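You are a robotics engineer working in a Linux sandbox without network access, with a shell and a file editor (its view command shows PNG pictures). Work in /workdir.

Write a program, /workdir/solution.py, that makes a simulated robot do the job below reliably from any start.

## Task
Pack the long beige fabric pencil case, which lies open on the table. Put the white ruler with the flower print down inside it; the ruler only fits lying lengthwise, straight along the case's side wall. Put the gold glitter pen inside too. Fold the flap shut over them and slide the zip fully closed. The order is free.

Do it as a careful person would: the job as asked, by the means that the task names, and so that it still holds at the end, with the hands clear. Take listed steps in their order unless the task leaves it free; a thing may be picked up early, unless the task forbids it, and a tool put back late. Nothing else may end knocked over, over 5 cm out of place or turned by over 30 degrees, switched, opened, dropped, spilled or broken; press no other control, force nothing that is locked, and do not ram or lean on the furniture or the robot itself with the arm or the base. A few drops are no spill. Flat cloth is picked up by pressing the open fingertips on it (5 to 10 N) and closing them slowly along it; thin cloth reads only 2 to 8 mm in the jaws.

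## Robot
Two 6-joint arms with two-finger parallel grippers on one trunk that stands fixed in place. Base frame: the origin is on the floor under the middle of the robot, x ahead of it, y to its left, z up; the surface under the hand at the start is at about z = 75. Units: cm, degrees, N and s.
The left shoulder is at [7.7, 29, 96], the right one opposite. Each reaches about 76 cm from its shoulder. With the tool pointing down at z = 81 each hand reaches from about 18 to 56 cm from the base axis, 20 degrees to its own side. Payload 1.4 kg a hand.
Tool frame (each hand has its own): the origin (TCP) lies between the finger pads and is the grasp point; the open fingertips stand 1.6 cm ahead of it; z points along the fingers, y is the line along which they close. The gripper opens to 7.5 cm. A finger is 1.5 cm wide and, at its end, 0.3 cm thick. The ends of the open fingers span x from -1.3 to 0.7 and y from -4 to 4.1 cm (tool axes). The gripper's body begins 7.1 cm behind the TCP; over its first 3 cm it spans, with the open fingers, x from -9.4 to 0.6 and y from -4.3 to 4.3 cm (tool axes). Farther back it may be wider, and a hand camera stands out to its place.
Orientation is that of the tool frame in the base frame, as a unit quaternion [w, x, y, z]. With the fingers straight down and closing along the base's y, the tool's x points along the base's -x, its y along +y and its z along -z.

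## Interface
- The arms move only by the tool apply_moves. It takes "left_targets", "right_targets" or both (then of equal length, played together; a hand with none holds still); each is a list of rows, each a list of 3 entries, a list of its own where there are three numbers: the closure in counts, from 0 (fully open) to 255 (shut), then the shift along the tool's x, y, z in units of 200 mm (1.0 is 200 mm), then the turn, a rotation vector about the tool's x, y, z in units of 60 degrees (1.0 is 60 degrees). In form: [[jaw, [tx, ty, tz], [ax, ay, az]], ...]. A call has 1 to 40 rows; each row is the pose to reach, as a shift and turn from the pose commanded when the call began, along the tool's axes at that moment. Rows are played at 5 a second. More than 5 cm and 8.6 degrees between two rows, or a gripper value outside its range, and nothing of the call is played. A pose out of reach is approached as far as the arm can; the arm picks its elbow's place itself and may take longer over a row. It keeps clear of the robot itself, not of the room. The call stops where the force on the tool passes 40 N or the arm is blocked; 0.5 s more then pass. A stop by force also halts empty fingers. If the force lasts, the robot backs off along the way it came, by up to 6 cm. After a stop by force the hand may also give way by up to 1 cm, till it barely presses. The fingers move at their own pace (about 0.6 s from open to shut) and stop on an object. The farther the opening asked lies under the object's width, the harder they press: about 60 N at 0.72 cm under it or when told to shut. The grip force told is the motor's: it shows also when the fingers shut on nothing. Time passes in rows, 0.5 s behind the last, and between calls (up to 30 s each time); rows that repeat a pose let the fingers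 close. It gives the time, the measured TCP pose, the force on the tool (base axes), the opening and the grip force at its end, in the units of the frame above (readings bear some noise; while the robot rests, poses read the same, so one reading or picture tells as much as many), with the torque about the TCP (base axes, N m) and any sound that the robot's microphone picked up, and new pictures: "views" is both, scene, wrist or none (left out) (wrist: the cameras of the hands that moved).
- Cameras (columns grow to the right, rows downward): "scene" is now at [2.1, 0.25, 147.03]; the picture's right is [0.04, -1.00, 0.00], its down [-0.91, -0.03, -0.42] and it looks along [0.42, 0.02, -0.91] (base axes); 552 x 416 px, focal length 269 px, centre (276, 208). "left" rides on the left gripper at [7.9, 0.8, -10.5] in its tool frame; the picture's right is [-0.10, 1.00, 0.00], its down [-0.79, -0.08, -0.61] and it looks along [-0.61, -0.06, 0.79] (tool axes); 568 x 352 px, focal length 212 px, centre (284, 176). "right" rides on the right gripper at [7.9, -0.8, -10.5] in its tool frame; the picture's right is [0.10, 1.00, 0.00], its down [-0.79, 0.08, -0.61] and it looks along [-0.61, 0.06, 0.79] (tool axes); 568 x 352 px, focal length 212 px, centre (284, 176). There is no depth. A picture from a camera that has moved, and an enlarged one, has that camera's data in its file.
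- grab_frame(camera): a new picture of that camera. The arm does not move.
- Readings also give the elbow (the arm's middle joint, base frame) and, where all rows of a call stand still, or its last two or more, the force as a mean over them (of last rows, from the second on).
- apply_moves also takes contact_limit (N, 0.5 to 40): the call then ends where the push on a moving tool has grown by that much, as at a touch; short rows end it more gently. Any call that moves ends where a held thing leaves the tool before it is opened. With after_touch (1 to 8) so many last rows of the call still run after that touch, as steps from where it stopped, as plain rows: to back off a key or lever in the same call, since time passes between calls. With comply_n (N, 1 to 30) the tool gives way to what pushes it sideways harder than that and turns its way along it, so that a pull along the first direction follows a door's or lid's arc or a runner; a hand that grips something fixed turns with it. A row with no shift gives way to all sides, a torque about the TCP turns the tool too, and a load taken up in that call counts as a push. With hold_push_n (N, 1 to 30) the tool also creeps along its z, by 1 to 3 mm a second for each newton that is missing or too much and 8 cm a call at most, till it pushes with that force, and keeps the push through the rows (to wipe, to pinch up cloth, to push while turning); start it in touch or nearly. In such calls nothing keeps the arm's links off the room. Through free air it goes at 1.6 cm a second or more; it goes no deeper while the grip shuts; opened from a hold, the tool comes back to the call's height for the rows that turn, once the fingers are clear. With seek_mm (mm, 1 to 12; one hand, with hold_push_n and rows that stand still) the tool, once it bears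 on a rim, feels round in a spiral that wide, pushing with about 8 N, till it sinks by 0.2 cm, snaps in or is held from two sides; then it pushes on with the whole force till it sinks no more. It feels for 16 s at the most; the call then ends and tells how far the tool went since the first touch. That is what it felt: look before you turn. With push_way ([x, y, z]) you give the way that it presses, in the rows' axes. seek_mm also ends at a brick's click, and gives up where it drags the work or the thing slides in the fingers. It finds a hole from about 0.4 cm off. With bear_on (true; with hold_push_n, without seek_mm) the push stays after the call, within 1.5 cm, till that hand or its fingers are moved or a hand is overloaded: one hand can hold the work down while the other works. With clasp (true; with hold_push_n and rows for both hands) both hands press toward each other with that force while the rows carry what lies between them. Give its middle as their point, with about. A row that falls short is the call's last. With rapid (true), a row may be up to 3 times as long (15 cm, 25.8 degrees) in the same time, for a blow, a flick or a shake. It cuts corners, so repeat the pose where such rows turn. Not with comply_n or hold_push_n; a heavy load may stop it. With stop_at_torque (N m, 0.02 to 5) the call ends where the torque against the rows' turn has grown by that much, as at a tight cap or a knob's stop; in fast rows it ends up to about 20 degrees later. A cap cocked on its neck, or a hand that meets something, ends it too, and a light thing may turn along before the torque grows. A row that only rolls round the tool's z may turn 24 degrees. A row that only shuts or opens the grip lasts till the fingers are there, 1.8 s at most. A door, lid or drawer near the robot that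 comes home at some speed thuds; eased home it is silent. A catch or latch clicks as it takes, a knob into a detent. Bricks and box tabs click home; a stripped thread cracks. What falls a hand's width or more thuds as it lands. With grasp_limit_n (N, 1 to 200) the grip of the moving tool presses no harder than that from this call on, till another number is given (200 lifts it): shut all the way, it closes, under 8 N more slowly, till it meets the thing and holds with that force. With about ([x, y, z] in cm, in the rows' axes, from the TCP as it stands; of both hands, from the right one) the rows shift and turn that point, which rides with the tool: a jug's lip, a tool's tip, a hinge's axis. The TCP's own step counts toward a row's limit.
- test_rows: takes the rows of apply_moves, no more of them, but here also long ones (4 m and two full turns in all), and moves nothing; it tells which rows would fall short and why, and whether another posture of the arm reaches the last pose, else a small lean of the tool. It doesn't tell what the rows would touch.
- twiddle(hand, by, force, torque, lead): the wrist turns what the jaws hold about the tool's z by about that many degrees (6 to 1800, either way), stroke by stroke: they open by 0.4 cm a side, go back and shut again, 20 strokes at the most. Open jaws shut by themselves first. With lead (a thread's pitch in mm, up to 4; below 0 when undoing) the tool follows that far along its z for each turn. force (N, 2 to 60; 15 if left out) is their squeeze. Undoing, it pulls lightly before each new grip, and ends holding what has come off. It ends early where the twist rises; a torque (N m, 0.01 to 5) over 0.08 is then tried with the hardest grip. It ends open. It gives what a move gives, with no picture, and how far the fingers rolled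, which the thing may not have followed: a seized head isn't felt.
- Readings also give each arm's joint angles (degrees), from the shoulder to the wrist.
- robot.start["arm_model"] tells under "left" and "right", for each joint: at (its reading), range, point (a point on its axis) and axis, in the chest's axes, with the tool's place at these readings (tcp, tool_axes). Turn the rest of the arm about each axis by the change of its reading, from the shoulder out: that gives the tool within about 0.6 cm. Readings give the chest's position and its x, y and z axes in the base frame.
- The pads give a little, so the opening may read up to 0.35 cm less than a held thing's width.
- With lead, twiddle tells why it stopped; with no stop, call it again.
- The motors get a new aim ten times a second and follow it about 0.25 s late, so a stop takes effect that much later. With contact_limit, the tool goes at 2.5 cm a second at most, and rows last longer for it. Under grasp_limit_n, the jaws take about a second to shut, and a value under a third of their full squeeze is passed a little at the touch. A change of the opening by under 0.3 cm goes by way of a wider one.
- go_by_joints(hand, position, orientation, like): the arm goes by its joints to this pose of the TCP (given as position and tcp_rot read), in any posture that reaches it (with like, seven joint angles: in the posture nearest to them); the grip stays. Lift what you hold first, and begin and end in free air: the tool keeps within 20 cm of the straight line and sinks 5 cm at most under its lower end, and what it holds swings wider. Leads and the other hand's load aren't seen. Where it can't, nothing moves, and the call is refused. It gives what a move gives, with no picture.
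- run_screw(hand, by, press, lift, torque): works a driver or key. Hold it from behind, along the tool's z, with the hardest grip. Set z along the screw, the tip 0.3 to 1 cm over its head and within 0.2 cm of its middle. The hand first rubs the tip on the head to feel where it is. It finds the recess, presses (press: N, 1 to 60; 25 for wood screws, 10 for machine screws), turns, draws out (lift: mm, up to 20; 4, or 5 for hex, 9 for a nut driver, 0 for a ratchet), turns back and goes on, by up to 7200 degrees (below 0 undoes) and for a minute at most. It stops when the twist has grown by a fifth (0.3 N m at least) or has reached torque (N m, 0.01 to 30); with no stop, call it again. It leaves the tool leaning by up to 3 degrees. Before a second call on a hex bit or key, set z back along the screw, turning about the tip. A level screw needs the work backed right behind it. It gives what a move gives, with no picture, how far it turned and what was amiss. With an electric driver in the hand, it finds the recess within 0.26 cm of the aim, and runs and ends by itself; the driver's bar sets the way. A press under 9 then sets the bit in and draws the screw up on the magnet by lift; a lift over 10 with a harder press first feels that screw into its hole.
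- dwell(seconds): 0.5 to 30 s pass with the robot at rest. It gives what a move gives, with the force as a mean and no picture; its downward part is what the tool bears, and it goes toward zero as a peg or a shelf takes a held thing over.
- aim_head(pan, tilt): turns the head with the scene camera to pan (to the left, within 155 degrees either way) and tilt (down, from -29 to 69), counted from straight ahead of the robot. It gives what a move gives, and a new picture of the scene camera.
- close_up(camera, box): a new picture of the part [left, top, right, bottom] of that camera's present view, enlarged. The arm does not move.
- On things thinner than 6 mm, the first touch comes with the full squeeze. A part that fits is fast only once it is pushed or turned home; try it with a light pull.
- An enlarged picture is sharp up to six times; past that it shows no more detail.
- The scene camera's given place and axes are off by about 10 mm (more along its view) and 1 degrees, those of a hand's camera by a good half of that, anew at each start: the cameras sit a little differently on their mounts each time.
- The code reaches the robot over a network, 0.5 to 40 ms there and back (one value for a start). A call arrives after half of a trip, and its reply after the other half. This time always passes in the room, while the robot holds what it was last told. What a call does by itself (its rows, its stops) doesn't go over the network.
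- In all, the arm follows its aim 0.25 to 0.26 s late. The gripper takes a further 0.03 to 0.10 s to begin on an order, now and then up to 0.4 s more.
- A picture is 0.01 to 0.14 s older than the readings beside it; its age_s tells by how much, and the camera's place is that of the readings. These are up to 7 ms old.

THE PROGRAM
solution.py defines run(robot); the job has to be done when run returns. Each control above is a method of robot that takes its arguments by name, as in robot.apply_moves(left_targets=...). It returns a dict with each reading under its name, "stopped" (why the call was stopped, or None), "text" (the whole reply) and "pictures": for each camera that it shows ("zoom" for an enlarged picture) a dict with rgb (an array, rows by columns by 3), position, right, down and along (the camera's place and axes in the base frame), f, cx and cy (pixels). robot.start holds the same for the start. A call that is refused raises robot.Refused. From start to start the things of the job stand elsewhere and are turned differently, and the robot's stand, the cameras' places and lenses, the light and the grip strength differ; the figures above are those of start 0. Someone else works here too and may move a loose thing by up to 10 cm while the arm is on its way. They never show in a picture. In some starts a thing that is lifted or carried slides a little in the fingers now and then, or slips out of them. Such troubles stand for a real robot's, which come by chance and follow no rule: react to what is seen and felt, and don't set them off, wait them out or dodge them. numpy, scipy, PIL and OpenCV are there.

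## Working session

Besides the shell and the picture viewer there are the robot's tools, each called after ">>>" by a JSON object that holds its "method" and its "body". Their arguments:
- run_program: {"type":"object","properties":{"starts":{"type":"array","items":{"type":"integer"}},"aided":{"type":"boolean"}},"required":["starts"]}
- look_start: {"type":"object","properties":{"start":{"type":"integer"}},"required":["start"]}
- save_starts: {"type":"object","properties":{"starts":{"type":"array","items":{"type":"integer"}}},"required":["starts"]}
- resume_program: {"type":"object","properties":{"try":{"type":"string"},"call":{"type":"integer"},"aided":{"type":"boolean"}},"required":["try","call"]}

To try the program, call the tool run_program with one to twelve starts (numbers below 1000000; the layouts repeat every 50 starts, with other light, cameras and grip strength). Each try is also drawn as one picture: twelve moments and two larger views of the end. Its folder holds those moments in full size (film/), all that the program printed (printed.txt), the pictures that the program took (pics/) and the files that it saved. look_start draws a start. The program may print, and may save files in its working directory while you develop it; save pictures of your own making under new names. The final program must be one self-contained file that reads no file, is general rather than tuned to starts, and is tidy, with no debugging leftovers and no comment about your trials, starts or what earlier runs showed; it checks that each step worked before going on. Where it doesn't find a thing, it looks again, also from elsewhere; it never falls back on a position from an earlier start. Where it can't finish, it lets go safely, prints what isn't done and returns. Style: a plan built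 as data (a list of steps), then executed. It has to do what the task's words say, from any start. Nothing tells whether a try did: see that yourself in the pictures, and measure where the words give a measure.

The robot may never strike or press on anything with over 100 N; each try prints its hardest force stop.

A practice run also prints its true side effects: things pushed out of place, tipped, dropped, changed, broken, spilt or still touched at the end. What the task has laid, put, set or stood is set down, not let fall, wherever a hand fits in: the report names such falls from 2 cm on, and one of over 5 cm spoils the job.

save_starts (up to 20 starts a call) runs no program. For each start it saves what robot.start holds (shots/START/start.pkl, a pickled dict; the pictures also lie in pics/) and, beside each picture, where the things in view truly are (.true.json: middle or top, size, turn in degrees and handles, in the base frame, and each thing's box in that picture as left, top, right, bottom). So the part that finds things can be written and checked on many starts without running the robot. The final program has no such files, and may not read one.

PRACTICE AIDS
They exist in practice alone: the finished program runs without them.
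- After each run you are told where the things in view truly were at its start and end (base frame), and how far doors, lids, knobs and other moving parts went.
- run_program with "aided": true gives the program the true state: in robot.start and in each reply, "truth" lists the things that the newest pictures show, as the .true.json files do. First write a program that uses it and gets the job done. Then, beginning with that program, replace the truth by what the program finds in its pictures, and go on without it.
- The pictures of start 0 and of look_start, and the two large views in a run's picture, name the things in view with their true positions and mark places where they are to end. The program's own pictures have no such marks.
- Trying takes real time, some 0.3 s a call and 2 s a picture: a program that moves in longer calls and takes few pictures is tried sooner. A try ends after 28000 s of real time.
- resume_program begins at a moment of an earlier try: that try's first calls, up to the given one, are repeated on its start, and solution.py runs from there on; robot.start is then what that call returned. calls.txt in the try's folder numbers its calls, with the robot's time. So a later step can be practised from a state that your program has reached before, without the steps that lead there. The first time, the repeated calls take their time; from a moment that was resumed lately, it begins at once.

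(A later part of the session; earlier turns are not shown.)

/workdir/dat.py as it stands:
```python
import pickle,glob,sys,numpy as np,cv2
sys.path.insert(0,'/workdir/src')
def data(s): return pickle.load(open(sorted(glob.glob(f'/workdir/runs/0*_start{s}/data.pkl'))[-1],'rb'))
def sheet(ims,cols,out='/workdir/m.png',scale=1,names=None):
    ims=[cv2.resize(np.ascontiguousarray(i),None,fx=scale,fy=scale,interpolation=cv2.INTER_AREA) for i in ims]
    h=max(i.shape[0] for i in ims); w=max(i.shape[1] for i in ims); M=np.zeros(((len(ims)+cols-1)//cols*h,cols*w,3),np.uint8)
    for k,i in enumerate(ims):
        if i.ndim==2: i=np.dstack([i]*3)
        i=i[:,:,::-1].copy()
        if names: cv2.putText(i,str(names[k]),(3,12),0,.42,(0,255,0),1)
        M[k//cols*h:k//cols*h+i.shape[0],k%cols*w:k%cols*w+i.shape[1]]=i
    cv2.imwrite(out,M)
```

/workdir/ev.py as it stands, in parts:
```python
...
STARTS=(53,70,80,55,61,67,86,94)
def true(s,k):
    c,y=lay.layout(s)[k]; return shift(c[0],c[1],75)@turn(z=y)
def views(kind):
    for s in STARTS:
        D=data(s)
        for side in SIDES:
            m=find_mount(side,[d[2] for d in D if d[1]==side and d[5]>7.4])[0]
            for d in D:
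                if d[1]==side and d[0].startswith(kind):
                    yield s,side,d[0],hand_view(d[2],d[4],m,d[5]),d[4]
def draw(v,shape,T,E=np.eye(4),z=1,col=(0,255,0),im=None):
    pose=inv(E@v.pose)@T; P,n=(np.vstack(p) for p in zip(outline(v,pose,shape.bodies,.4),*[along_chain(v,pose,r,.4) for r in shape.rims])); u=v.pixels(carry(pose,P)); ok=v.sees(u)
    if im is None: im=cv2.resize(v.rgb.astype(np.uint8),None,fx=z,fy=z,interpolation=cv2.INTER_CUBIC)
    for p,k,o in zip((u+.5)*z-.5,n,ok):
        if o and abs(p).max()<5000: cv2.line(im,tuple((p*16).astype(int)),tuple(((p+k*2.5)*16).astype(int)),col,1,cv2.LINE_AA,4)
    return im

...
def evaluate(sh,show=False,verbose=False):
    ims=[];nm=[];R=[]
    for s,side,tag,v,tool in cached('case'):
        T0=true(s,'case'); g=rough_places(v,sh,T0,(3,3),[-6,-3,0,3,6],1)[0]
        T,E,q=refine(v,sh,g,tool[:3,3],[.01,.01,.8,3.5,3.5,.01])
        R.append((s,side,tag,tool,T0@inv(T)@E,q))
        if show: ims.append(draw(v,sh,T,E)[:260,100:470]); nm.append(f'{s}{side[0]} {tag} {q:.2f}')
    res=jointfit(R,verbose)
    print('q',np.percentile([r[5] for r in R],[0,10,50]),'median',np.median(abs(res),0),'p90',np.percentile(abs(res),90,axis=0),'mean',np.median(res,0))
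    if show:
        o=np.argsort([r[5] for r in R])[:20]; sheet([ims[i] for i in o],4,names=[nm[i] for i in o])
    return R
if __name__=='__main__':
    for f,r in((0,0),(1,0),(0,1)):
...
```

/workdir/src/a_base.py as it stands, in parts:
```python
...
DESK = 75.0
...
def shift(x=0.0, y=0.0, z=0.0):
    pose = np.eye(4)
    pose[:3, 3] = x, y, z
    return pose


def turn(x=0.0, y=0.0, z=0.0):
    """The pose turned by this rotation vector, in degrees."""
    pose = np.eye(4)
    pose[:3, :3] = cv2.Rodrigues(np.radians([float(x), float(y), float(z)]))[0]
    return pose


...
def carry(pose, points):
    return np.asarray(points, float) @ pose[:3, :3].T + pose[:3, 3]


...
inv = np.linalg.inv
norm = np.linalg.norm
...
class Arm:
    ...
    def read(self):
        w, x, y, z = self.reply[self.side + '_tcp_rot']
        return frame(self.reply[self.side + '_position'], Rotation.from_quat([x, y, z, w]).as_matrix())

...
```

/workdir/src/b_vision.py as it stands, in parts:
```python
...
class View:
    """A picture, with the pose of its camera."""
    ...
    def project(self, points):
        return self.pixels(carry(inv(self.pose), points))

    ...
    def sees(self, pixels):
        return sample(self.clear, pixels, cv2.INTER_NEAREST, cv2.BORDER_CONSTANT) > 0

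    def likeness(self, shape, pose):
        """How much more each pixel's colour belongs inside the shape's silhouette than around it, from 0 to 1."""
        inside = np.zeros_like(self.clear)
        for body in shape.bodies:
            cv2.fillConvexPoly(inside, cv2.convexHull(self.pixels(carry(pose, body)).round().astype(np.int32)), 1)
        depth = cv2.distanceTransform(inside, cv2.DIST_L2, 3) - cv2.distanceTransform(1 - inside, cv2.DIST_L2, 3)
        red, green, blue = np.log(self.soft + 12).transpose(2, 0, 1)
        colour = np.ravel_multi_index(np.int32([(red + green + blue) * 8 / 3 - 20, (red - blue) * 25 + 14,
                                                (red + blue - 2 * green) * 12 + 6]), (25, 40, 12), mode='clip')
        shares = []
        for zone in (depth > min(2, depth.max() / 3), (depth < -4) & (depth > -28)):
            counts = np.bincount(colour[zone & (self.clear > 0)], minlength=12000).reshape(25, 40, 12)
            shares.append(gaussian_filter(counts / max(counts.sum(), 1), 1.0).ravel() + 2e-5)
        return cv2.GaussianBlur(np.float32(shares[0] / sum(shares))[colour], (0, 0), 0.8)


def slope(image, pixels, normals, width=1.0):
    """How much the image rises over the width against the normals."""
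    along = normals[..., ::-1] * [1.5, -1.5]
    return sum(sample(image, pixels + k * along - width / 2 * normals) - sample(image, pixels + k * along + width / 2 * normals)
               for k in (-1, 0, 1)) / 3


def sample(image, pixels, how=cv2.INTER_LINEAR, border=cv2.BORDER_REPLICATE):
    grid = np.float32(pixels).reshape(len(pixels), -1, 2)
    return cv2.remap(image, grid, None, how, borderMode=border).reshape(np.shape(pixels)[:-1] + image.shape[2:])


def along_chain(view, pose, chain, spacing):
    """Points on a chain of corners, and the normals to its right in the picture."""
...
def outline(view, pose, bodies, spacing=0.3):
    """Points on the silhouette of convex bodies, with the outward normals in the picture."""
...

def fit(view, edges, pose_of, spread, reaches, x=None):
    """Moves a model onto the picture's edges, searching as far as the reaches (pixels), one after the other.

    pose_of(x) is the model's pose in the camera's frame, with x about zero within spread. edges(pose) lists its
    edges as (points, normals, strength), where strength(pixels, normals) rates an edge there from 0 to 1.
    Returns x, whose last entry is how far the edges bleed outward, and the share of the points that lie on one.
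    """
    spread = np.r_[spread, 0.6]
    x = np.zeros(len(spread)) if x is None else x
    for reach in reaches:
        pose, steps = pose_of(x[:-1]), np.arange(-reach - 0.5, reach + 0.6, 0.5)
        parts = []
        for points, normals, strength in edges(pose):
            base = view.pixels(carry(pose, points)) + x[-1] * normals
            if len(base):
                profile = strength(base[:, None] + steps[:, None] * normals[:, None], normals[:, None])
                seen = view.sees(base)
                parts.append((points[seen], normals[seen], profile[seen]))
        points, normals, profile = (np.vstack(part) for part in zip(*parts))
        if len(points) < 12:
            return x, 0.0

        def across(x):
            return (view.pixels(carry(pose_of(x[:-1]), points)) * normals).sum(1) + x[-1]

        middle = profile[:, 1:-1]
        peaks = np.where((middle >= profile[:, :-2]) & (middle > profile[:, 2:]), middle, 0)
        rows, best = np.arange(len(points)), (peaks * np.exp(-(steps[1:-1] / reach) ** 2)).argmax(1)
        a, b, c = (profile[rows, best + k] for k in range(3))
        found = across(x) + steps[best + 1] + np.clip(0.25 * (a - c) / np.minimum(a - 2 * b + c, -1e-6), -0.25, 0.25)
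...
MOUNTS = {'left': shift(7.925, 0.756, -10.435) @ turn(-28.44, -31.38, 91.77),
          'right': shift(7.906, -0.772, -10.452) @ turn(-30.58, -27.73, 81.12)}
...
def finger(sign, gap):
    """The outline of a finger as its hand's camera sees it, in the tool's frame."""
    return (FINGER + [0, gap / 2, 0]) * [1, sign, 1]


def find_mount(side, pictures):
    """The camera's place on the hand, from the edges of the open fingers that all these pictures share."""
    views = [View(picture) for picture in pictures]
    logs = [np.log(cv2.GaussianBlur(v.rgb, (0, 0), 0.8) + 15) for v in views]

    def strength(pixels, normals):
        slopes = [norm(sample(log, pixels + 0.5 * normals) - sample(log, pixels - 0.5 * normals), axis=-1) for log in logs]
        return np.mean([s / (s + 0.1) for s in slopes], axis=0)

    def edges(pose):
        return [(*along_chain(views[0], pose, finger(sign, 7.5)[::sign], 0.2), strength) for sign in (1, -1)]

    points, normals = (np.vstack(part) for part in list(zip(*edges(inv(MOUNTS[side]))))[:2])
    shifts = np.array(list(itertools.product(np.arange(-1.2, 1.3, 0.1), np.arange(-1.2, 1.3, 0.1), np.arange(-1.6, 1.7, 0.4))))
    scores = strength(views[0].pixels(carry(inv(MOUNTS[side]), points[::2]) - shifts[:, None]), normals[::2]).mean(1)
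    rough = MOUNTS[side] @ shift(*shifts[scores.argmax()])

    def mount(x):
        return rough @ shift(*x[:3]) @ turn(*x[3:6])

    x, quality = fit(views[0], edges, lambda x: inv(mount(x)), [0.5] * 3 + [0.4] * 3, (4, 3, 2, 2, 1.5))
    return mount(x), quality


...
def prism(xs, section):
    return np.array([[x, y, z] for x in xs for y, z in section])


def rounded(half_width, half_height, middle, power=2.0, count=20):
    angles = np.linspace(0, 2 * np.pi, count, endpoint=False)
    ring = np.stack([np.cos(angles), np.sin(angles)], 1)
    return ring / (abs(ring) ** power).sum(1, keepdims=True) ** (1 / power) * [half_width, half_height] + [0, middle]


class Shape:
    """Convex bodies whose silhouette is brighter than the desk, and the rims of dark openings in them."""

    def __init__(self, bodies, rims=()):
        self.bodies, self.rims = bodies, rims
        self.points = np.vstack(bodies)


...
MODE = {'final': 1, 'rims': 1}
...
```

```bash
cd /workdir; cat lib0.py; echo -----; cat ex7.py; echo ----; cat ex6.py; echo; cat shots/0/pics/000_scene.true.json | head -c 3500
```

```text
import numpy as np, cv2, json, pickle
from scipy.spatial.transform import Rotation as Rot, Slerp

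def quat_R(q): return Rot.from_quat([q[1],q[2],q[3],q[0]]).as_matrix()
def R_quat(R):
    x,y,z,w=Rot.from_matrix(R).as_quat(); return [w,x,y,z]
DOWN=np.diag([-1.,1.,-1.])
def Rz(a): return Rot.from_euler('z',a,degrees=True).as_matrix()
def Ry(a): return Rot.from_euler('y',a,degrees=True).as_matrix()
def Rx(a): return Rot.from_euler('x',a,degrees=True).as_matrix()
def project(pic,P):
    d=np.asarray(P,float)-pic['position']
    z=d@pic['along']
    return np.stack([pic['cx']+pic['f']*(d@pic['right'])/z, pic['cy']+pic['f']*(d@pic['down'])/z],-1)
class Arm:
    def __init__(s,robot,side):
        s.robot=robot; s.side=side; s.last=robot.start
        s.p,s.R=s.pose(); s.jaw=0
    def pose(s):
        return np.array(s.last[s.side+'_position'],float), quat_R(s.last[s.side+'_tcp_rot'])
    def rows(s,way,step=4.0,turn=8.0):
        rows=[];p0,R0=s.p,s.R
        for p,R,jaw in way:
            rv=Rot.from_matrix(R0.T@R).as_rotvec()
            n=max(1,int(np.ceil(max(np.linalg.norm(p-p0)/step,np.degrees(np.linalg.norm(rv))/turn))))
            for i in range(1,n+1):
                pi=p0+(p-p0)*i/n; Ri=R0@Rot.from_rotvec(rv*i/n).as_matrix()
                rows.append((pi,Ri,jaw))
            p0,R0=p,R
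        return rows
    def enc(s,rows):
        return [[int(j),(s.R.T@(p-s.p)/20).tolist(),(Rot.from_matrix(s.R.T@R).as_rotvec(degrees=True)/60).tolist()] for p,R,j in rows]
    def move(s,p=None,R=None,jaw=None,step=4.0,turn=8.0,hold=0,**kw):
        p=s.p if p is None else np.array(p,float); R=s.R if R is None else R; jaw=s.jaw if jaw is None else jaw
        rows=s.rows([(p,R,jaw)],step,turn); rows+= [rows[-1]]*hold
        while rows:
            part,rows=rows[:40],rows[40:]
            s.last=s.robot.apply_moves(**{s.side+'_targets':s.enc(part)},**kw)
            s.p,s.R,s.jaw=part[-1]
            if s.last['stopped'] or 'out of reach' in s.last['text']:
                extra(s.last); s.p,s.R=s.pose(); break
        return s.last
def truth(r):
    return {(t['name']+('_top' if 'top' in t else '')):t for t in r['truth']}

def ik(side,p,R):
    """joint angles (heading, shoulder, elbow, pitch, yaw, roll) and margin"""
    base=np.array([6.,30. if side=='left' else -30.,96.])
    W=np.asarray(p,float)+R@np.array([-4.4,0,-16.63])-base
    psi=np.arctan2(W[1],W[0]); h=np.array([np.cos(psi),np.sin(psi),0]); n=np.array([-h[1],h[0],0])
    z=R[:,2]; yaw=np.degrees(np.arcsin(np.clip(z@n,-1,1))); th=np.arctan2(z@h,z[2])%(2*np.pi)
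    r=W@h-2-7.4*np.sin(th); zz=W[2]-7.4*np.cos(th); d=np.hypot(r,zz)
    cb=(d*d-26.4**2-25.22**2)/(2*26.4*25.22); bend=np.arccos(np.clip(cb,-1,1))
    a2=np.arctan2(r,zz)-np.arctan2(25.22*np.sin(bend),26.4+25.22*np.cos(bend))
    q2=np.degrees(a2); q3=np.degrees(bend)+13.76; q4=np.degrees(th)-q2-q3
    a5=h*np.cos(th)-np.array([0,0,1])*np.sin(th)
    roll=np.degrees(np.arctan2(R[:,1]@a5,R[:,0]@a5))
    m=min((51.62-d)*5,88-abs(q4),88-abs(yaw),118-abs(roll),175-q3)
    return np.array([np.degrees(psi),q2,q3,q4,yaw,roll]),m
def unit(v): v=np.asarray(v,float); return v/np.linalg.norm(v)
CAM={'left':(np.array([7.9,.8,-10.45]),np.array([[-.098,.995,0],[-.786,-.078,-.613],[-.61,-.06,.79]]).T),
     'right':(np.array([7.9,-.8,-10.45]),np.array([[.098,.995,0],[-.786,.078,-.613],[-.61,.06,.79]]).T)}
def lookat(side,cam,target,spin,up=18):
    a=unit(np.array(target)-cam); r=unit(np.cross([0.,0.001,-1],a)) if abs(a[2])<.99 else unit(np.cross([1,0,0],a))
    Rc=np.stack([r,np.cross(a,r),a],1)@Rz(spin)@Rx(-up)
    u,s_,vt=np.linalg.svd(CAM[side][1]); R=Rc@(u@vt).T
    return cam-R@CAM[side][0],R
def zoom(robot,cam,P,w,pic=None):
    pic=pic or robot.grab_frame(camera=cam)['pictures'][cam]
    H,W=pic['rgb'].shape[:2]
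    u,v=project(pic,P); h=w*H/W
    l=int(np.clip(u-w/2,0,W-w)); t=int(np.clip(v-h/2,0,H-h))
    return robot.close_up(camera=cam,box=[l,t,int(l+w),int(t+h)])['pictures']['zoom']
def fk(side,q):
    psi,q2,q3,q4,yaw,roll=np.radians(q)
    base=np.array([6.,30. if side=='left' else -30.,96.]); Z=np.array([0,0,1.])
    h=np.array([np.cos(psi),np.sin(psi),0]); n=np.array([-h[1],h[0],0])
    d=lambda a: h*np.sin(a)+Z*np.cos(a)
    th=q2+q3+q4
    W=base+2*h+26.4*d(q2)+25.22*d(q2+q3-np.radians(13.76))+7.4*d(th)
    z=d(th)*np.cos(yaw)+n*np.sin(yaw); a5=h*np.cos(th)-Z*np.sin(th); b=np.cross(z,a5)
    x=a5*np.cos(roll)-b*np.sin(roll); y=np.cross(z,x)
    R=np.stack([x,y,z],1)
    return W-R@np.array([-4.4,0,-16.63]),R
def jmove(s,p,R,jaw=None,lift=0,**kw):
    jaw=s.jaw if jaw is None else jaw
    p=np.array(p,float)
    q0=ik(s.side,s.p,s.R)[0]; q1=ik(s.side,p,R)[0]
    way=[]
    for t in np.linspace(0,1,41)[1:]:
        pi,Ri=fk(s.side,q0+(q1-q0)*t); 
        pi=s.p+(p-s.p)*t+[0,0,lift*np.sin(np.pi*t)**.7 if t<1 else 0]
        way.append((pi,Ri,jaw))
    way[-1]=(p,R,jaw)
    keep=[];cur=(s.p,s.R)
    for i,w in enumerate(way):
        nx=way[i+1] if i+1<len(way) else None
        if nx is None or np.linalg.norm(nx[0]-cur[0])>4 or np.degrees(Rot.from_matrix(cur[1].T@nx[1]).magnitude())>8: keep.append(w); cur=w
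    rows=s.rows(keep)
    while rows:
        part,rows=rows[:40],rows[40:]
        s.last=s.robot.apply_moves(**{s.side+'_targets':s.enc(part)},**kw)
        s.p,s.R,s.jaw=part[-1]
        if s.last['stopped'] or 'out of reach' in s.last['text']:
            extra(s.last); s.p,s.R=s.pose(); break
    return s.last
Arm.jmove=jmove
def show(a,tag=''):
    r=a.last; p,R=a.pose(); s=a.side
    print(tag,s[0],'t',r['t'],'at',p.round(2),'err',(p-a.p).round(2),'dq',(ik(s,p,R)[0]-ik(s,a.p,a.R)[0]).round(2),'F',r[s+'_ft_force'],'gap',r[s+'_finger_gap'],r[s+'_finger_force'],(r['stopped'] or '')[:60])
def extra(r):
    for l in r['text'].split('\n'):
        if not l.startswith(('left_','right_','t:','chest','head')) and 'allow a turn' not in l: print('   >>',l)
def settle(a,p,R=None,n=3,tol=.06):
    R=a.R if R is None else R; p=np.array(p,float)
    qt=ik(a.side,p,R)[0]; D=np.array([.35,.45,.45,.15,.15,.15])
    for i in range(n):
        pm,Rm=a.pose(); e=qt-ik(a.side,pm,Rm)[0]
        if np.linalg.norm(pm-p)<tol and i: break
        qc=ik(a.side,a.p,a.R)[0]
        q=np.where(abs(e)>.06,qt+D*np.sign(e),qc) if i==0 else np.where(abs(e)>.06,np.where(np.sign(qc-qt+e)==np.sign(e),qc+e,qt+D*np.sign(e)),qc)
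        a.move(*fk(a.side,q),step=1.5)
    return np.round(a.pose()[0]-p,2)
def state(robot,names=('pencil case','pencil case flap','pencil case zip')):
    T=truth(robot.test_rows(left_targets=[[0,[0,0,0],[0,0,0]]]))
    print('   TRUE',*[f"{n[-5:]}:{T[n].get('now','')} {T[n]['centre']} {T[n].get('yaw','')} {T[n].get('tilt','')} {T[n].get('foot_top_z','')}|" for n in names if n in T])
    return T
-----
def run(robot):
    rng=np.random.default_rng(1); log=[]
    for side,sg in (('left',1),('right',-1)):
        a=Arm(robot,side)
        for p,R in (([33,14*sg,88],DOWN),([48,8*sg,86],Rz(-60*sg)@DOWN),([30,36*sg,92],Rz(-20*sg)@DOWN)):
            p=np.array(p,float)
            a.last=robot.go_by_joints(hand=side,position=p.tolist(),orientation=R_quat(R)); extra(a.last); a.p,a.R=p,R; show(a)
            q0=ik(side,p,R)[0]; q=q0.copy()
            for i in range(30):
                qm=ik(side,*a.pose())[0]; qp=q.copy()
                s=[2.5,1.2,.6][i%3]
                q=q0+np.clip(q-q0+rng.normal(size=6)*s,-3,3)
                n=[1,3][(i//3)%2]
                P,RR=fk(side,q)
                a.move(P,RR,step=np.linalg.norm(P-a.p)/n+1e-6)
                q1=ik(side,*a.pose())[0]
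                q2=q1
                if i%5==0:
                    a.last=robot.dwell(seconds=1); q2=ik(side,*a.pose())[0]
                log.append((side,n,qp,qm,q.copy(),q1,q2,a.last[side+'_joint angles']))
    pickle.dump(log,open('fric.pkl','wb'))
----
def run(robot):
    L,Rr=Arm(robot,'left'),Arm(robot,'right'); Rr.jaw=255
    c=np.array([33.3,1.5,75.]);Rc=Rz(-76)
    W=lambda x,y,z: c+Rc@[x,y,z]
    p,RL=lookat('left',W(-24,-14,16),W(0,0,3),180,22); L.jmove(p,RL)
    Z=lambda:zoom(robot,'left',W(0,0,3),130)
    R=Rz(104)@DOWN
    off=np.array([1.9,0,1.5]); corr=np.zeros(3)
    def S():
        T=truth(robot.test_rows(left_targets=[[0,[0,0,0],[0,0,0]]])); C=T['pencil case']; r=T['floral ruler']
        print('ruler in case',(Rc.T@(np.array(r['centre'])-C['centre'])+[0,0,2]).round(2),np.round(np.array(r['foot_top_z'])-75,1),'case',(Rc.T@(C['centre']-c)).round(2),C['yaw'],C['tilt'],'F',Rr.last['right_ft_force'],'z err',round(Rr.pose()[0][2]-Rr.p[2],2)); return T
    Rr.jmove(W(0,-1.1,8)-R@off,R); settle(Rr,W(0,-1.1,7)-R@off,R); T=S()
    corr=W(0,-1.1,7)-T['floral ruler']['centre']-(W(0,-1.1,7)-R@off-Rr.pose()[0]); print(corr)
    def go(x,y,z,**k):
        settle(Rr,W(x,y,z)-R@off+corr,R,**k); S()
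    go(0,-1.1,6)
    go(0,-1.1,4.6); Z()
    go(1.2,-1.1,4.6); go(0,-1.1,4.6);go(-.8,-1.1,4.6)
    go(0,-1.1,4.6); go(0,-.1,4.6); go(0,-1.1,4.6); go(0,-2.1,4.0); go(0,-1.4,4)
    go(0,-1.4,2.2); go(0,-1.4,1.3,n=1); Z()
    go(0,-1.4,2.1); go(1.2,-1.4,2.1); go(-.8,-1.4,2.1); go(0,-1.4,2.1)
    go(0,0,2.1); go(0,-1.1,2.1); go(0,-2.2,2.1)

{"time_s": 0.0, "things": [{"name": "floral ruler", "centre": [36.7, 27.3, 75.1], "size": [3.1, 16.4, 0.2], "yaw": -14.0, "tilt": 0, "foot_top_z": [75.0, 75.2], "box": [164, 196, 219, 219]}, {"name": "pencil case", "top": [33.3, 1.5, 75.3], "size": [17.0, 3.8], "yaw": -76.0}, {"name": "glitter pen", "centre": [46.1, -27.7, 75.6], "size": [13.7, 1.1, 1.2], "yaw": 6.0, "tilt": 0, "foot_top_z": [75.0, 76.3]}, {"name": "pencil case flap", "centre": [30.2, 0.7, 78.9], "handles": [[29.6, 0.6, 79.5]], "moves": "turns", "axis": [0.24, -0.97, 0.0], "pivot": [31.1, 1.0, 78.1], "now": 110.0, "shut_open": [0.0, 110.0], "box": [252, 221, 311, 234]}, {"name": "pencil case zip", "centre": [31.5, 8.9, 79.5], "handles": [[31.6, 8.5, 79.6]], "moves": "slides", "axis": [-0.24, 0.97, 0.0], "now": 16.0, "shut_open": [0.0, 16.0]}, {"name": "key ring", "centre": [35.6, -9.4, 76.9], "moves": "turns", "axis": [-0.97, -0.24, 0.0], "pivot": [35.6, -7.6, 78.8], "now": -0.2, "shut_open": [-5.0, 110.0]}, {"name": "pencil case", "centre": [33.3, 1.5, 77.0], "size": [18.4, 4.7, 4.0], "yaw": -76.0, "tilt": 0, "foot_top_z": [75.0, 79.0], "box": [244, 204, 313, 234]}, {"name": "zebra bookmark", "centre": [58.3, -17.2, 76.5], "size": [3.7, 10.8, 0.1], "yaw": -90.0, "tilt": 0, "foot_top_z": [76.5, 76.6]}, {"name": "bird bookmark", "centre": [60.2, -11.6, 76.5], "size": [4.1, 15.1, 0.0], "yaw": -90.0, "tilt": 0, "foot_top_z": [76.5, 76.5], "box": [315, 127, 328, 164]}, {"name":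 "wrapped craft mat", "centre": [58.1, -28.9, 75.1], "size": [8.3, 8.3, 0.2], "yaw": -91.0, "tilt": 0, "foot_top_z": [75.0, 75.3]}, {"name": "wrapped notebook", "centre": [62.4, -15.1, 75.8], "size": [14.6, 20.9, 1.5], "yaw": -90.0, "tilt": 0, "foot_top_z": [75.0, 76.5], "box": [307, 115, 354, 170]}, {"name": "tape dispenser", "centre": [66.0, 11.5, 78.6], "size": [15.0, 5.8, 7.2], "yaw": -4.0, "tilt": 0, "foot_top_z": [75.0, 82.2], "box": [243, 107, 264, 146]}, {"name": "pencil", "centre": [64.2, -23.4, 75.4], "size": [19.4, 0.7, 0.8], "yaw": -180.0, "tilt": 30, "foot_top_z": [74.9, 75.9], "box": [353, 116, 356, 131]}, {"name": "bear sticky note pack", "centre": [57.6, -38.0, 75.2], "size": [8.3, 10.4, 0.3], "yaw": -90.0, "tilt": 0, "foot_top_z": [75.0, 75.4], "box": [393, 140, 420, 171]}, {"name": "glue tape roller", "centre": [64.8, -28.3, 75.7], "size": [7.0, 3.7, 1.4], "yaw": -90.0, "tilt": 0, "foot_top_z": [75.0, 76.5]}, {"name": "heart corner bookmark", "centre": [68.1, -18.6, 76.6], "size": [6.0, 5.6, 0.3], "yaw": -90.0, "tilt": 0, "foot_top_z": [76.5, 76.8], "box": [333, 120, 351, 133]}]}
```

View /workdir/start0/pics/000_scene.png

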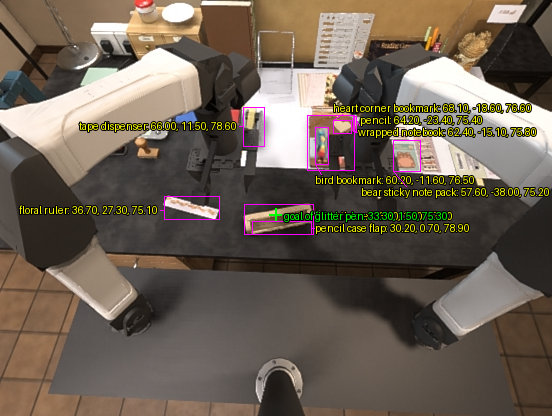

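```bash
cd /workdir; cat > t1.py <<'E'
from dat import *
ims=[];nm=[]
for s in (53,70,80,55):
    D=data(s)
    for d in D:
        if d[0] in('scene','tile'): ims.append(d[2]['rgb']); nm.append(f"{s} {d[0]} {d[2]['rgb'].shape} f={d[2]['f']:.0f}")
sheet(ims,3,names=nm)
print([ (d[0],d[1]) for d in D])
E
python t1.py
```

```text
[('scene', None), ('tile', None), ('tile', None), ('ruler_far', 'left'), ('ruler_near', 'left'), ('case_open', 'left'), ('case_side', 'left'), ('case_near', 'left'), ('case_any', 'left'), ('case_any', 'left'), ('case_any', 'left'), ('pen_far', 'right'), ('pen_near', 'right'), ('case_open', 'right'), ('case_side', 'right'), ('case_near', 'right'), ('case_any', 'right'), ('case_any', 'right'), ('case_any', 'right')]
```

View /workdir/m.png

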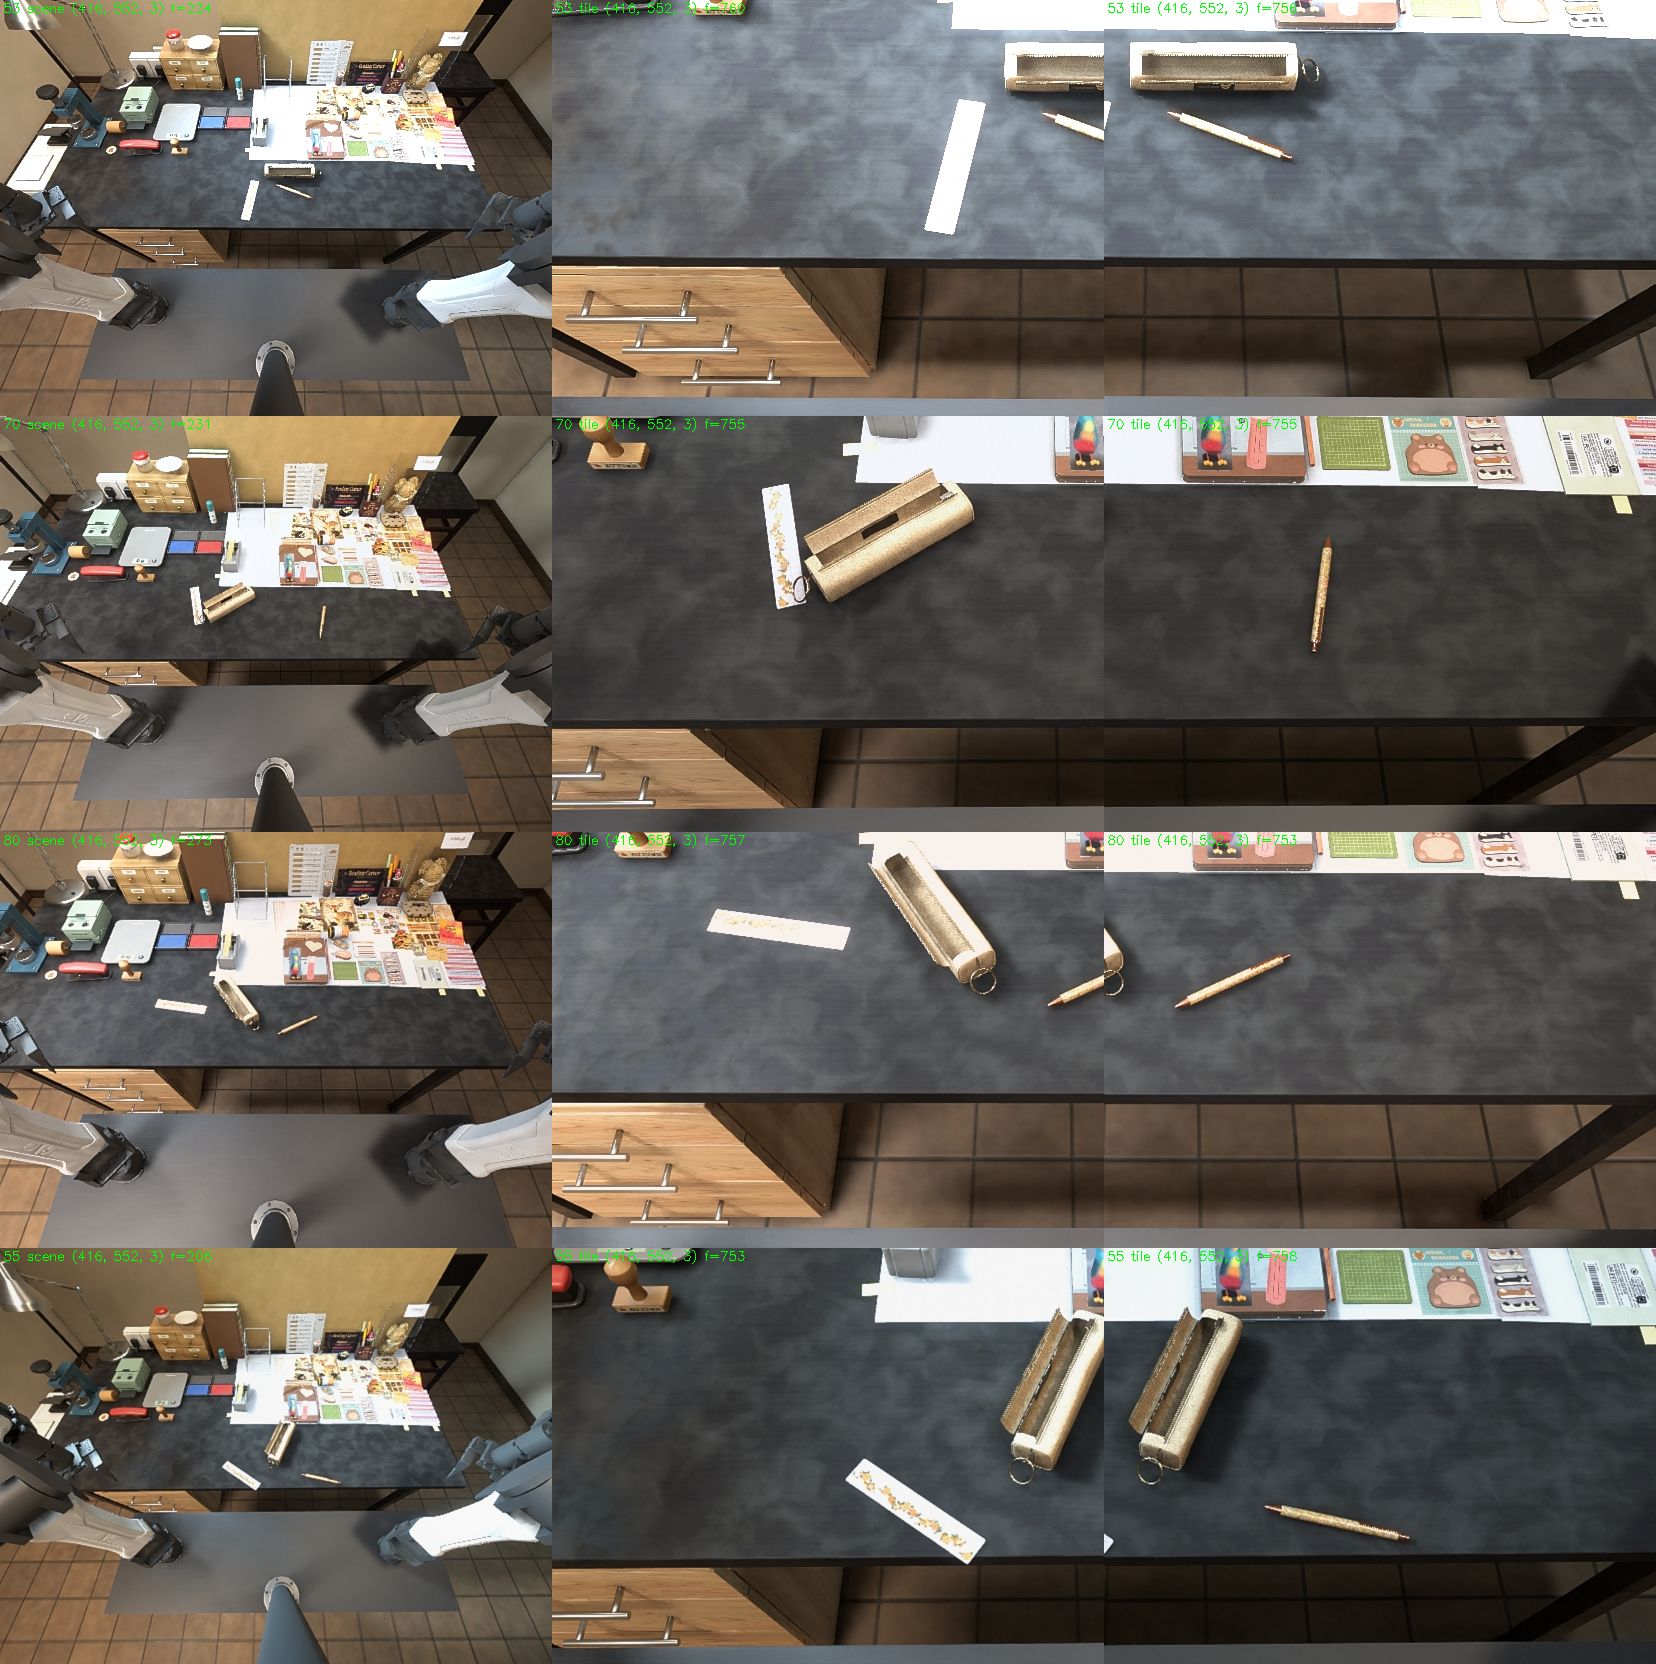

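```bash
cd /workdir; cat > t2.py <<'E'
from ev import *
import time
def mk(rims):
    L,a,b,n,e=9.2,2.44,2.09,3.6,.98
    body = np.vstack([prism((-L, L), rounded(a * e, b * e, 2.02, n)), prism((1.5 - L, L - 1.5), rounded(a, b, 2.02, n))])
    flap = prism((-7.92, 7.92), [(-2.62,2.67),(-3.32,3.33),(-3.97,4.76)])
    end = [(-0.4, 4.03), (-1.0, 4.0), (-1.5, 3.9), (-1.9, 3.7)]
    return Shape([body, flap], [prism([-7.94], end), prism([7.94], end[::-1]), prism((7.5, -6.3), [(.19,4.17)])][:rims])
for f,r in((1,0),(1,2),(1,3),(0,0)):
    V.MODE.update(final=f,rims=r>0); t=time.time(); R=evaluate(mk(r)); print(f,r,(time.time()-t)/len(R))
E
python t2.py; python - <<'E'
import sys; sys.path.insert(0,'/workdir')
from dat import *
for s in (80,86):
    for d in data(s):
        if d[3]: print(s,d[0],d[1],[ (t['centre'],t['yaw']) for t in d[3] if t['name']=='glitter pen'], d[4][:3,3].round(1) if len(d)>4 else '')
E
```

```text
q [0.59 0.88 0.95] median [0.09 0.12 0.12 0.72 0.43 0.2 ] p90 [0.43 0.36 0.46 2.63 1.57 0.85] mean [-0.02  0.02  0.02 -0.32  0.06  0.05]
1 0 0.16952419548891903
q [0.56 0.85 0.95] median [0.1  0.13 0.12 0.77 0.4  0.24] p90 [0.45 0.38 0.43 2.52 1.54 0.7 ] mean [-0.03  0.04  0.02 -0.37  0.01  0.02]
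1 2 0.16683359896199088
q [0.61 0.85 0.93] median [0.12 0.17 0.17 1.6  0.6  0.28] p90 [0.49 0.6  0.41 4.48 1.63 0.87] mean [-0.03  0.04 -0.01 -0.39  0.09 -0.05]
1 3 0.1951022416018368
q [0.51 0.82 0.92] median [0.14 0.13 0.12 1.26 0.67 0.3 ] p90 [0.43 0.37 0.47 3.09 1.83 0.97] mean [-0.01  0.03  0.01 -0.67  0.19 -0.  ]
0 0 0.14412982276316438
80 scene None [([45.8, -6.6, 75.6], 118.0)] 
80 ruler_far left [([45.8, -6.6, 75.6], 118.0)] [53.5 33.7 86.6]
80 ruler_near left [([45.8, -6.6, 75.6], 118.0)] [53.1 31.7 80.5]
80 case_open left [([45.8, -6.6, 75.6], 118.0)] [50.2 10.9 87.5]
80 case_side left [([45.8, -6.6, 75.6], 118.0)] [47.1 15.8 86.3]
80 case_near left [([45.8, -6.6, 75.6], 118.0)] [50.9 11.5 83.7]
80 case_any left [([45.8, -6.6, 75.6], 118.0)] [45.3  8.6 88.8]
80 case_any left [([45.8, -6.6, 75.6], 118.0)] [45.7 10.1 89.7]
80 case_any left [([45.8, -6.6, 75.6], 118.0)] [48.  15.5 91. ]
80 pen_far right [([45.8, -6.6, 75.6], 118.0)] [44.3 -3.9 86.5]
80 pen_near right [([43.4, -1.2, 75.6], 117.0)] [45.3 -5.8 80.5]
80 case_any right [([43.4, -1.2, 75.6], 117.0)] [44.3  8.1 87.5]
80 case_any right [([43.4, -1.2, 75.6], 117.0)] [50.2  4.7 89.9]
80 case_any right [([43.4, -1.2, 75.6], 117.0)] [54.4  1.8 88.2]
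86 scene None [([44.9, -9.1, 75.6], 109.0)] 
86 ruler_far left [([44.9, -9.1, 75.6], 109.0)] [40.3 21.5 86.6]
86 ruler_near left [([44.9, -9.1, 75.6], 109.0)] [41.4 23.  80.6]
86 case_open left [([44.9, -9.1, 75.6], 109.0)] [47.4  5.1 87.6]
86 case_side left [([44.9, -9.1, 75.6], 109.0)] [47.7 11.2 87.4]
86 case_near left [([44.9, -9.1, 75.6], 109.0)] [48.5  5.  83.8]
86 case_any left [([44.9, -9.1, 75.6], 109.0)] [42.6  0.2 88.9]
86 case_any left [([44.9, -9.1, 75.6], 109.0)] [43.   1.7 89.7]
86 case_any left [([44.9, -9.1, 75.6], 109.0)] [45.2  7.  90.9]
86 pen_far right [([44.9, -9.1, 75.6], 109.0)] [ 45.9 -12.   86.5]
86 pen_near right [([38.7, -6.8, 75.6], 108.0)] [ 45.2 -10.   80.6]
86 case_open right [([38.7, -6.8, 75.6], 108.0)] [47.5  5.2 86.4]
86 case_side right [([38.7, -6.8, 75.6], 108.0)] [47.8 11.1 87.3]
86 case_near right [([38.7, -6.8, 75.6], 108.0)] [48.3  5.1 82.9]
86 case_any right [([38.7, -6.8, 75.6], 108.0)] [42.6  0.1 88.8]
86 case_any right [([38.7, -6.8, 75.6], 108.0)] [44.4  1.7 90.7]
86 case_any right [([38.7, -6.8, 75.6], 108.0)] [46.3 -3.4 89.6]
```

```bash
cd /workdir; python - <<'E'
s=open('src/b_vision.py').read()
i=s.index('class Shape:')
s=s[:i]+'''BODY = np.vstack([prism((-9.2, 9.2), rounded(2.39, 2.05, 2.02, 3.6)), prism((-7.7, 7.7), rounded(2.44, 2.09, 2.02, 3.6))])
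FLAP = prism((-7.92, 7.92), [(-2.62, 2.67), (-3.32, 3.33), (-3.97, 4.76)])
SHAPES = {
    'open case': [BODY, FLAP],
    'shut case': [BODY],
    'ruler': [prism((-8.2, 8.2), [(-1.55, 0), (1.55, 0), (1.55, 0.2), (-1.55, 0.2)])],
    'pen': [np.vstack([prism((-6.85, 4.9), rounded(0.55, 0.55, 0.55, count=12)), prism([6.85], rounded(0.12, 0.12, 0.55, count=12))]),
            prism((-7.9, -6.85), rounded(0.3, 0.3, 0.55, count=8))]}


def rough_places(view, shape, guess, span, yaws, count=3, cell=0.2):
    """The best matches (score, place) of the shape, on the desk within span (x, y) of the guess and turned by a yaw."""
    level = DESK + np.vstack(shape)[:, 2].mean()
    rim = int(15 / cell)
    nx, ny = (int(s / cell) + rim for s in span)
    grid = np.mgrid[-nx:nx + 1, -ny:ny + 1].transpose(1, 2, 0) * cell + guess[:2, 3]
    pixels = view.project(np.dstack([grid, np.full(grid.shape[:2], level)]))
    slopes = np.stack(np.gradient(cv2.GaussianBlur(sample(view.tone, pixels), (0, 0), 1.0)), -1) * view.sees(pixels)[..., None]
    slopes = cv2.GaussianBlur(np.float32(slopes / (norm(slopes, axis=-1, keepdims=True) + 6)), (0, 0), 0.2 / cell)
    eye, maps = view.pose[:3, 3], []

    def on_level(pixels):
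        rays = np.c_[(pixels - view.centre) / view.f, np.ones(len(pixels))] @ view.pose[:3, :3].T
        return (eye + rays * (level - eye[2]) / np.minimum(rays[:, 2:], -1e-3))[:, :2]

    for yaw in yaws:
        pose = inv(view.pose) @ guess @ turn(z=yaw)
        points, normals = outline(view, pose, shape, 0.7)
        pixels = view.pixels(carry(pose, points))
        spots = on_level(pixels)
        tangents = on_level(pixels + 0.1 * normals[:, ::-1] * [1, -1]) - spots
        inward = tangents[:, ::-1] * [1, -1] / np.maximum(norm(tangents, axis=1, keepdims=True), 1e-9)
        inward *= -np.sign((inward * (on_level(pixels + 0.1 * normals) - spots)).sum(1, keepdims=True))
        cells = np.clip(np.round((spots - guess[:2, 3]) / cell).astype(int) + rim, 0, 2 * rim)
        maps.append(sum(slopes[i:i + 2 * (nx - rim) + 1, j:j + 2 * (ny - rim) + 1] @ np.float32(n)
                        for (i, j), n in zip(cells, inward)) / len(cells))
    maps, places, near = np.array(maps), [], int(1.5 / cell)
    for _ in range(count):
        k, i, j = np.unravel_index(maps.argmax(), maps.shape)
        places.append((float(maps[k, i, j]), shift((i - nx + rim) * cell, (j - ny + rim) * cell) @ guess @ turn(z=yaws[k])))
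        maps[np.cos(np.radians(np.subtract(yaws, yaws[k]))) > 0.9, max(i - near, 0):i + near, max(j - near, 0):j + near] = -1
    return places


def match(view, shape, pose_of, spread, reach=16):
    """Fits the shape first to where its colours end, then to the sharp edges. Returns x and the quality."""
    def by_colour(pixels, normals):
        return slope(likeness, pixels, normals, 3.0)

    def by_step(pixels, normals):
        middle = pixels[:, [pixels.shape[1] // 2]]
        step = slope(view.soft, middle, normals, 5.0)
        rise = (slope(view.soft, pixels, normals) * step).sum(-1) / (norm(step, axis=-1) + 1e-3)
        return rise / (abs(rise) + 6) * np.clip(2 * slope(likeness, middle, normals, 6.0) + 0.2, 0, 1)

    def edges(pose):
        return outline(view, pose, shape)

    x = np.zeros(len(spread) + 1)
    for reaches in ((reach, reach, 0.7 * reach), (0.7 * reach, reach / 2, 6, 4, 3, 3)):
        likeness = view.likeness(shape, pose_of(x[:-1]))
        x, _ = fit(view, edges, by_colour, pose_of, spread, reaches, x)
    return fit(view, edges, by_step, pose_of, spread, (2.5, 2, 2), x)


def refine(view, shape, guess, pivot, loose, firm=(3.0, 3.0, 6.0), reach=16):
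    """Fits the shape's place on the desk together with the camera's error, a shift and a turn about the pivot.

    loose and firm are the spreads of the two. Returns the quality of the fit, the place and the error.
    """
    def lying(x):
        return guess @ shift(*x[:2]) @ turn(z=x[2])

    def error(x):
        return shift(*(pivot + x[3:6])) @ turn(*x[6:9]) @ shift(*-pivot)

    x, quality = match(view, shape, lambda x: inv(error(x) @ view.pose) @ lying(x), [*firm, *loose], reach)
    return quality, lying(x), error(x)
'''
s=s.replace("for body in shape.bodies:","for body in shape:")
s=s.replace('''def fit(view, edges, pose_of, spread, reaches, x=None):''','''def fit(view, edges, strength, pose_of, spread, reaches, x=None):''')
s=s.replace('''edges(pose) lists its
    edges as (points, normals, strength), where strength(pixels, normals) rates an edge there from 0 to 1.''','''edges(pose) gives
    points on its edges with their normals, and strength(pixels, normals) rates an edge there from 0 to 1.''')
s=s.replace('''        parts = []
        for points, normals, strength in edges(pose):
            base = view.pixels(carry(pose, points)) + x[-1] * normals
            if len(base):
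                profile = strength(base[:, None] + steps[:, None] * normals[:, None], normals[:, None])
                seen = view.sees(base)
                parts.append((points[seen], normals[seen], profile[seen]))
        points, normals, profile = (np.vstack(part) for part in zip(*parts))
        if len(points) < 12:
            return x, 0.0
''','''        points, normals = edges(pose)
        base = view.pixels(carry(pose, points)) + x[-1] * normals
        seen = view.sees(base)
        if seen.sum() < 12:
            return x, 0.0
        points, normals = points[seen], normals[seen]
        profile = strength(base[seen, None] + steps[:, None] * normals[:, None], normals[:, None])
''')
s=s.replace('''        return [(*along_chain(views[0], pose, finger(sign, 7.5)[::sign], 0.2), strength) for sign in (1, -1)]

    points, normals = (np.vstack(part) for part in list(zip(*edges(inv(MOUNTS[side]))))[:2])
''','''        chains = [along_chain(views[0], pose, finger(sign, 7.5)[::sign], 0.2) for sign in (1, -1)]
        return [np.vstack(part) for part in zip(*chains)]

    points, normals = edges(inv(MOUNTS[side]))
''')
s=s.replace("fit(views[0], edges, lambda x: inv(mount(x))","fit(views[0], edges, strength, lambda x: inv(mount(x))")
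open('src/b_vision.py','w').write(s)
s=open('ev.py').read()
s=s.replace("P,n=(np.vstack(p) for p in zip(outline(v,pose,shape.bodies,.4),*[along_chain(v,pose,r,.4) for r in shape.rims]))","P,n=outline(v,pose,shape,.4)")
s=s.replace("[-6,-3,0,3,6],1)[0]","[-6,-3,0,3,6],1)[0][1]").replace("T,E,q=refine","q,T,E=refine")
s=s[:s.index("if __name__")]
open('ev.py','w').write(s)
E
cat > t3.py <<'E'
from ev import *
import time
evaluate(SHAPES['open case'])
N={'ruler':'ruler','case':'open case','pen':'pen'}
def cands(v,k):
    yaws=np.arange(0,180 if k=='ruler' else 360,4 if k!='case' else 6)
    c=[p for y in (-30,0,30) for p in rough_places(v,SHAPES[N[k]],shift(42,y,75),(20,15),yaws,4,.3)]
    return sorted(c,key=lambda p:-p[0])
for s in STARTS:
    D=data(s); v=View(D[0][2]); t=time.time(); o=[]
    for k in N:
        T=true(s,k); c=cands(v,k)
        good=[norm(p[:2,3]-T[:2,3])<3.5 and abs(p[:3,0]@T[:3,0])>.97 for _,p in c]
        o.append(f"{k} rank {good.index(True) if any(good) else -1} {max([a for (a,_),g in zip(c,good) if g]+[0]):.2f} vs {max(a for (a,_),g in zip(c,good) if not g):.2f} dir {c[0][1][:3,0]@T[:3,0]:.0f}")
    print(s,' | '.join(o),round(time.time()-t,1))
E
python t3.py
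```

```text
q [0.61 0.87 0.95] median [0.1  0.13 0.12 0.72 0.43 0.22] p90 [0.42 0.39 0.44 2.64 1.45 0.73] mean [-0.02  0.02  0.01 -0.27  0.08  0.05]
53 ruler rank 0 0.84 vs 0.67 dir -1 | case rank 0 0.73 vs 0.45 dir 1 | pen rank 0 0.77 vs 0.43 dir -1 1.7
70 ruler rank 0 0.82 vs 0.69 dir -1 | case rank 0 0.62 vs 0.54 dir 1 | pen rank 0 0.74 vs 0.58 dir -1 2.0
80 ruler rank 0 0.84 vs 0.55 dir 1 | case rank 0 0.69 vs 0.58 dir 1 | pen rank 0 0.78 vs 0.60 dir -1 1.6
55 ruler rank 0 0.85 vs 0.70 dir -1 | case rank 0 0.64 vs 0.60 dir 1 | pen rank 0 0.79 vs 0.58 dir -1 1.7
61 ruler rank 0 0.85 vs 0.67 dir 1 | case rank 0 0.70 vs 0.61 dir 1 | pen rank 0 0.80 vs 0.68 dir -1 1.7
67 ruler rank 0 0.84 vs 0.70 dir 1 | case rank 0 0.73 vs 0.59 dir 1 | pen rank 0 0.76 vs 0.69 dir -1 1.7
86 ruler rank 0 0.85 vs 0.70 dir 1 | case rank 0 0.64 vs 0.45 dir 1 | pen rank 0 0.77 vs 0.52 dir 1 1.7
94 ruler rank 0 0.84 vs 0.61 dir -1 | case rank 0 0.78 vs 0.59 dir 1 | pen rank 0 0.76 vs 0.68 dir 1 1.6
```

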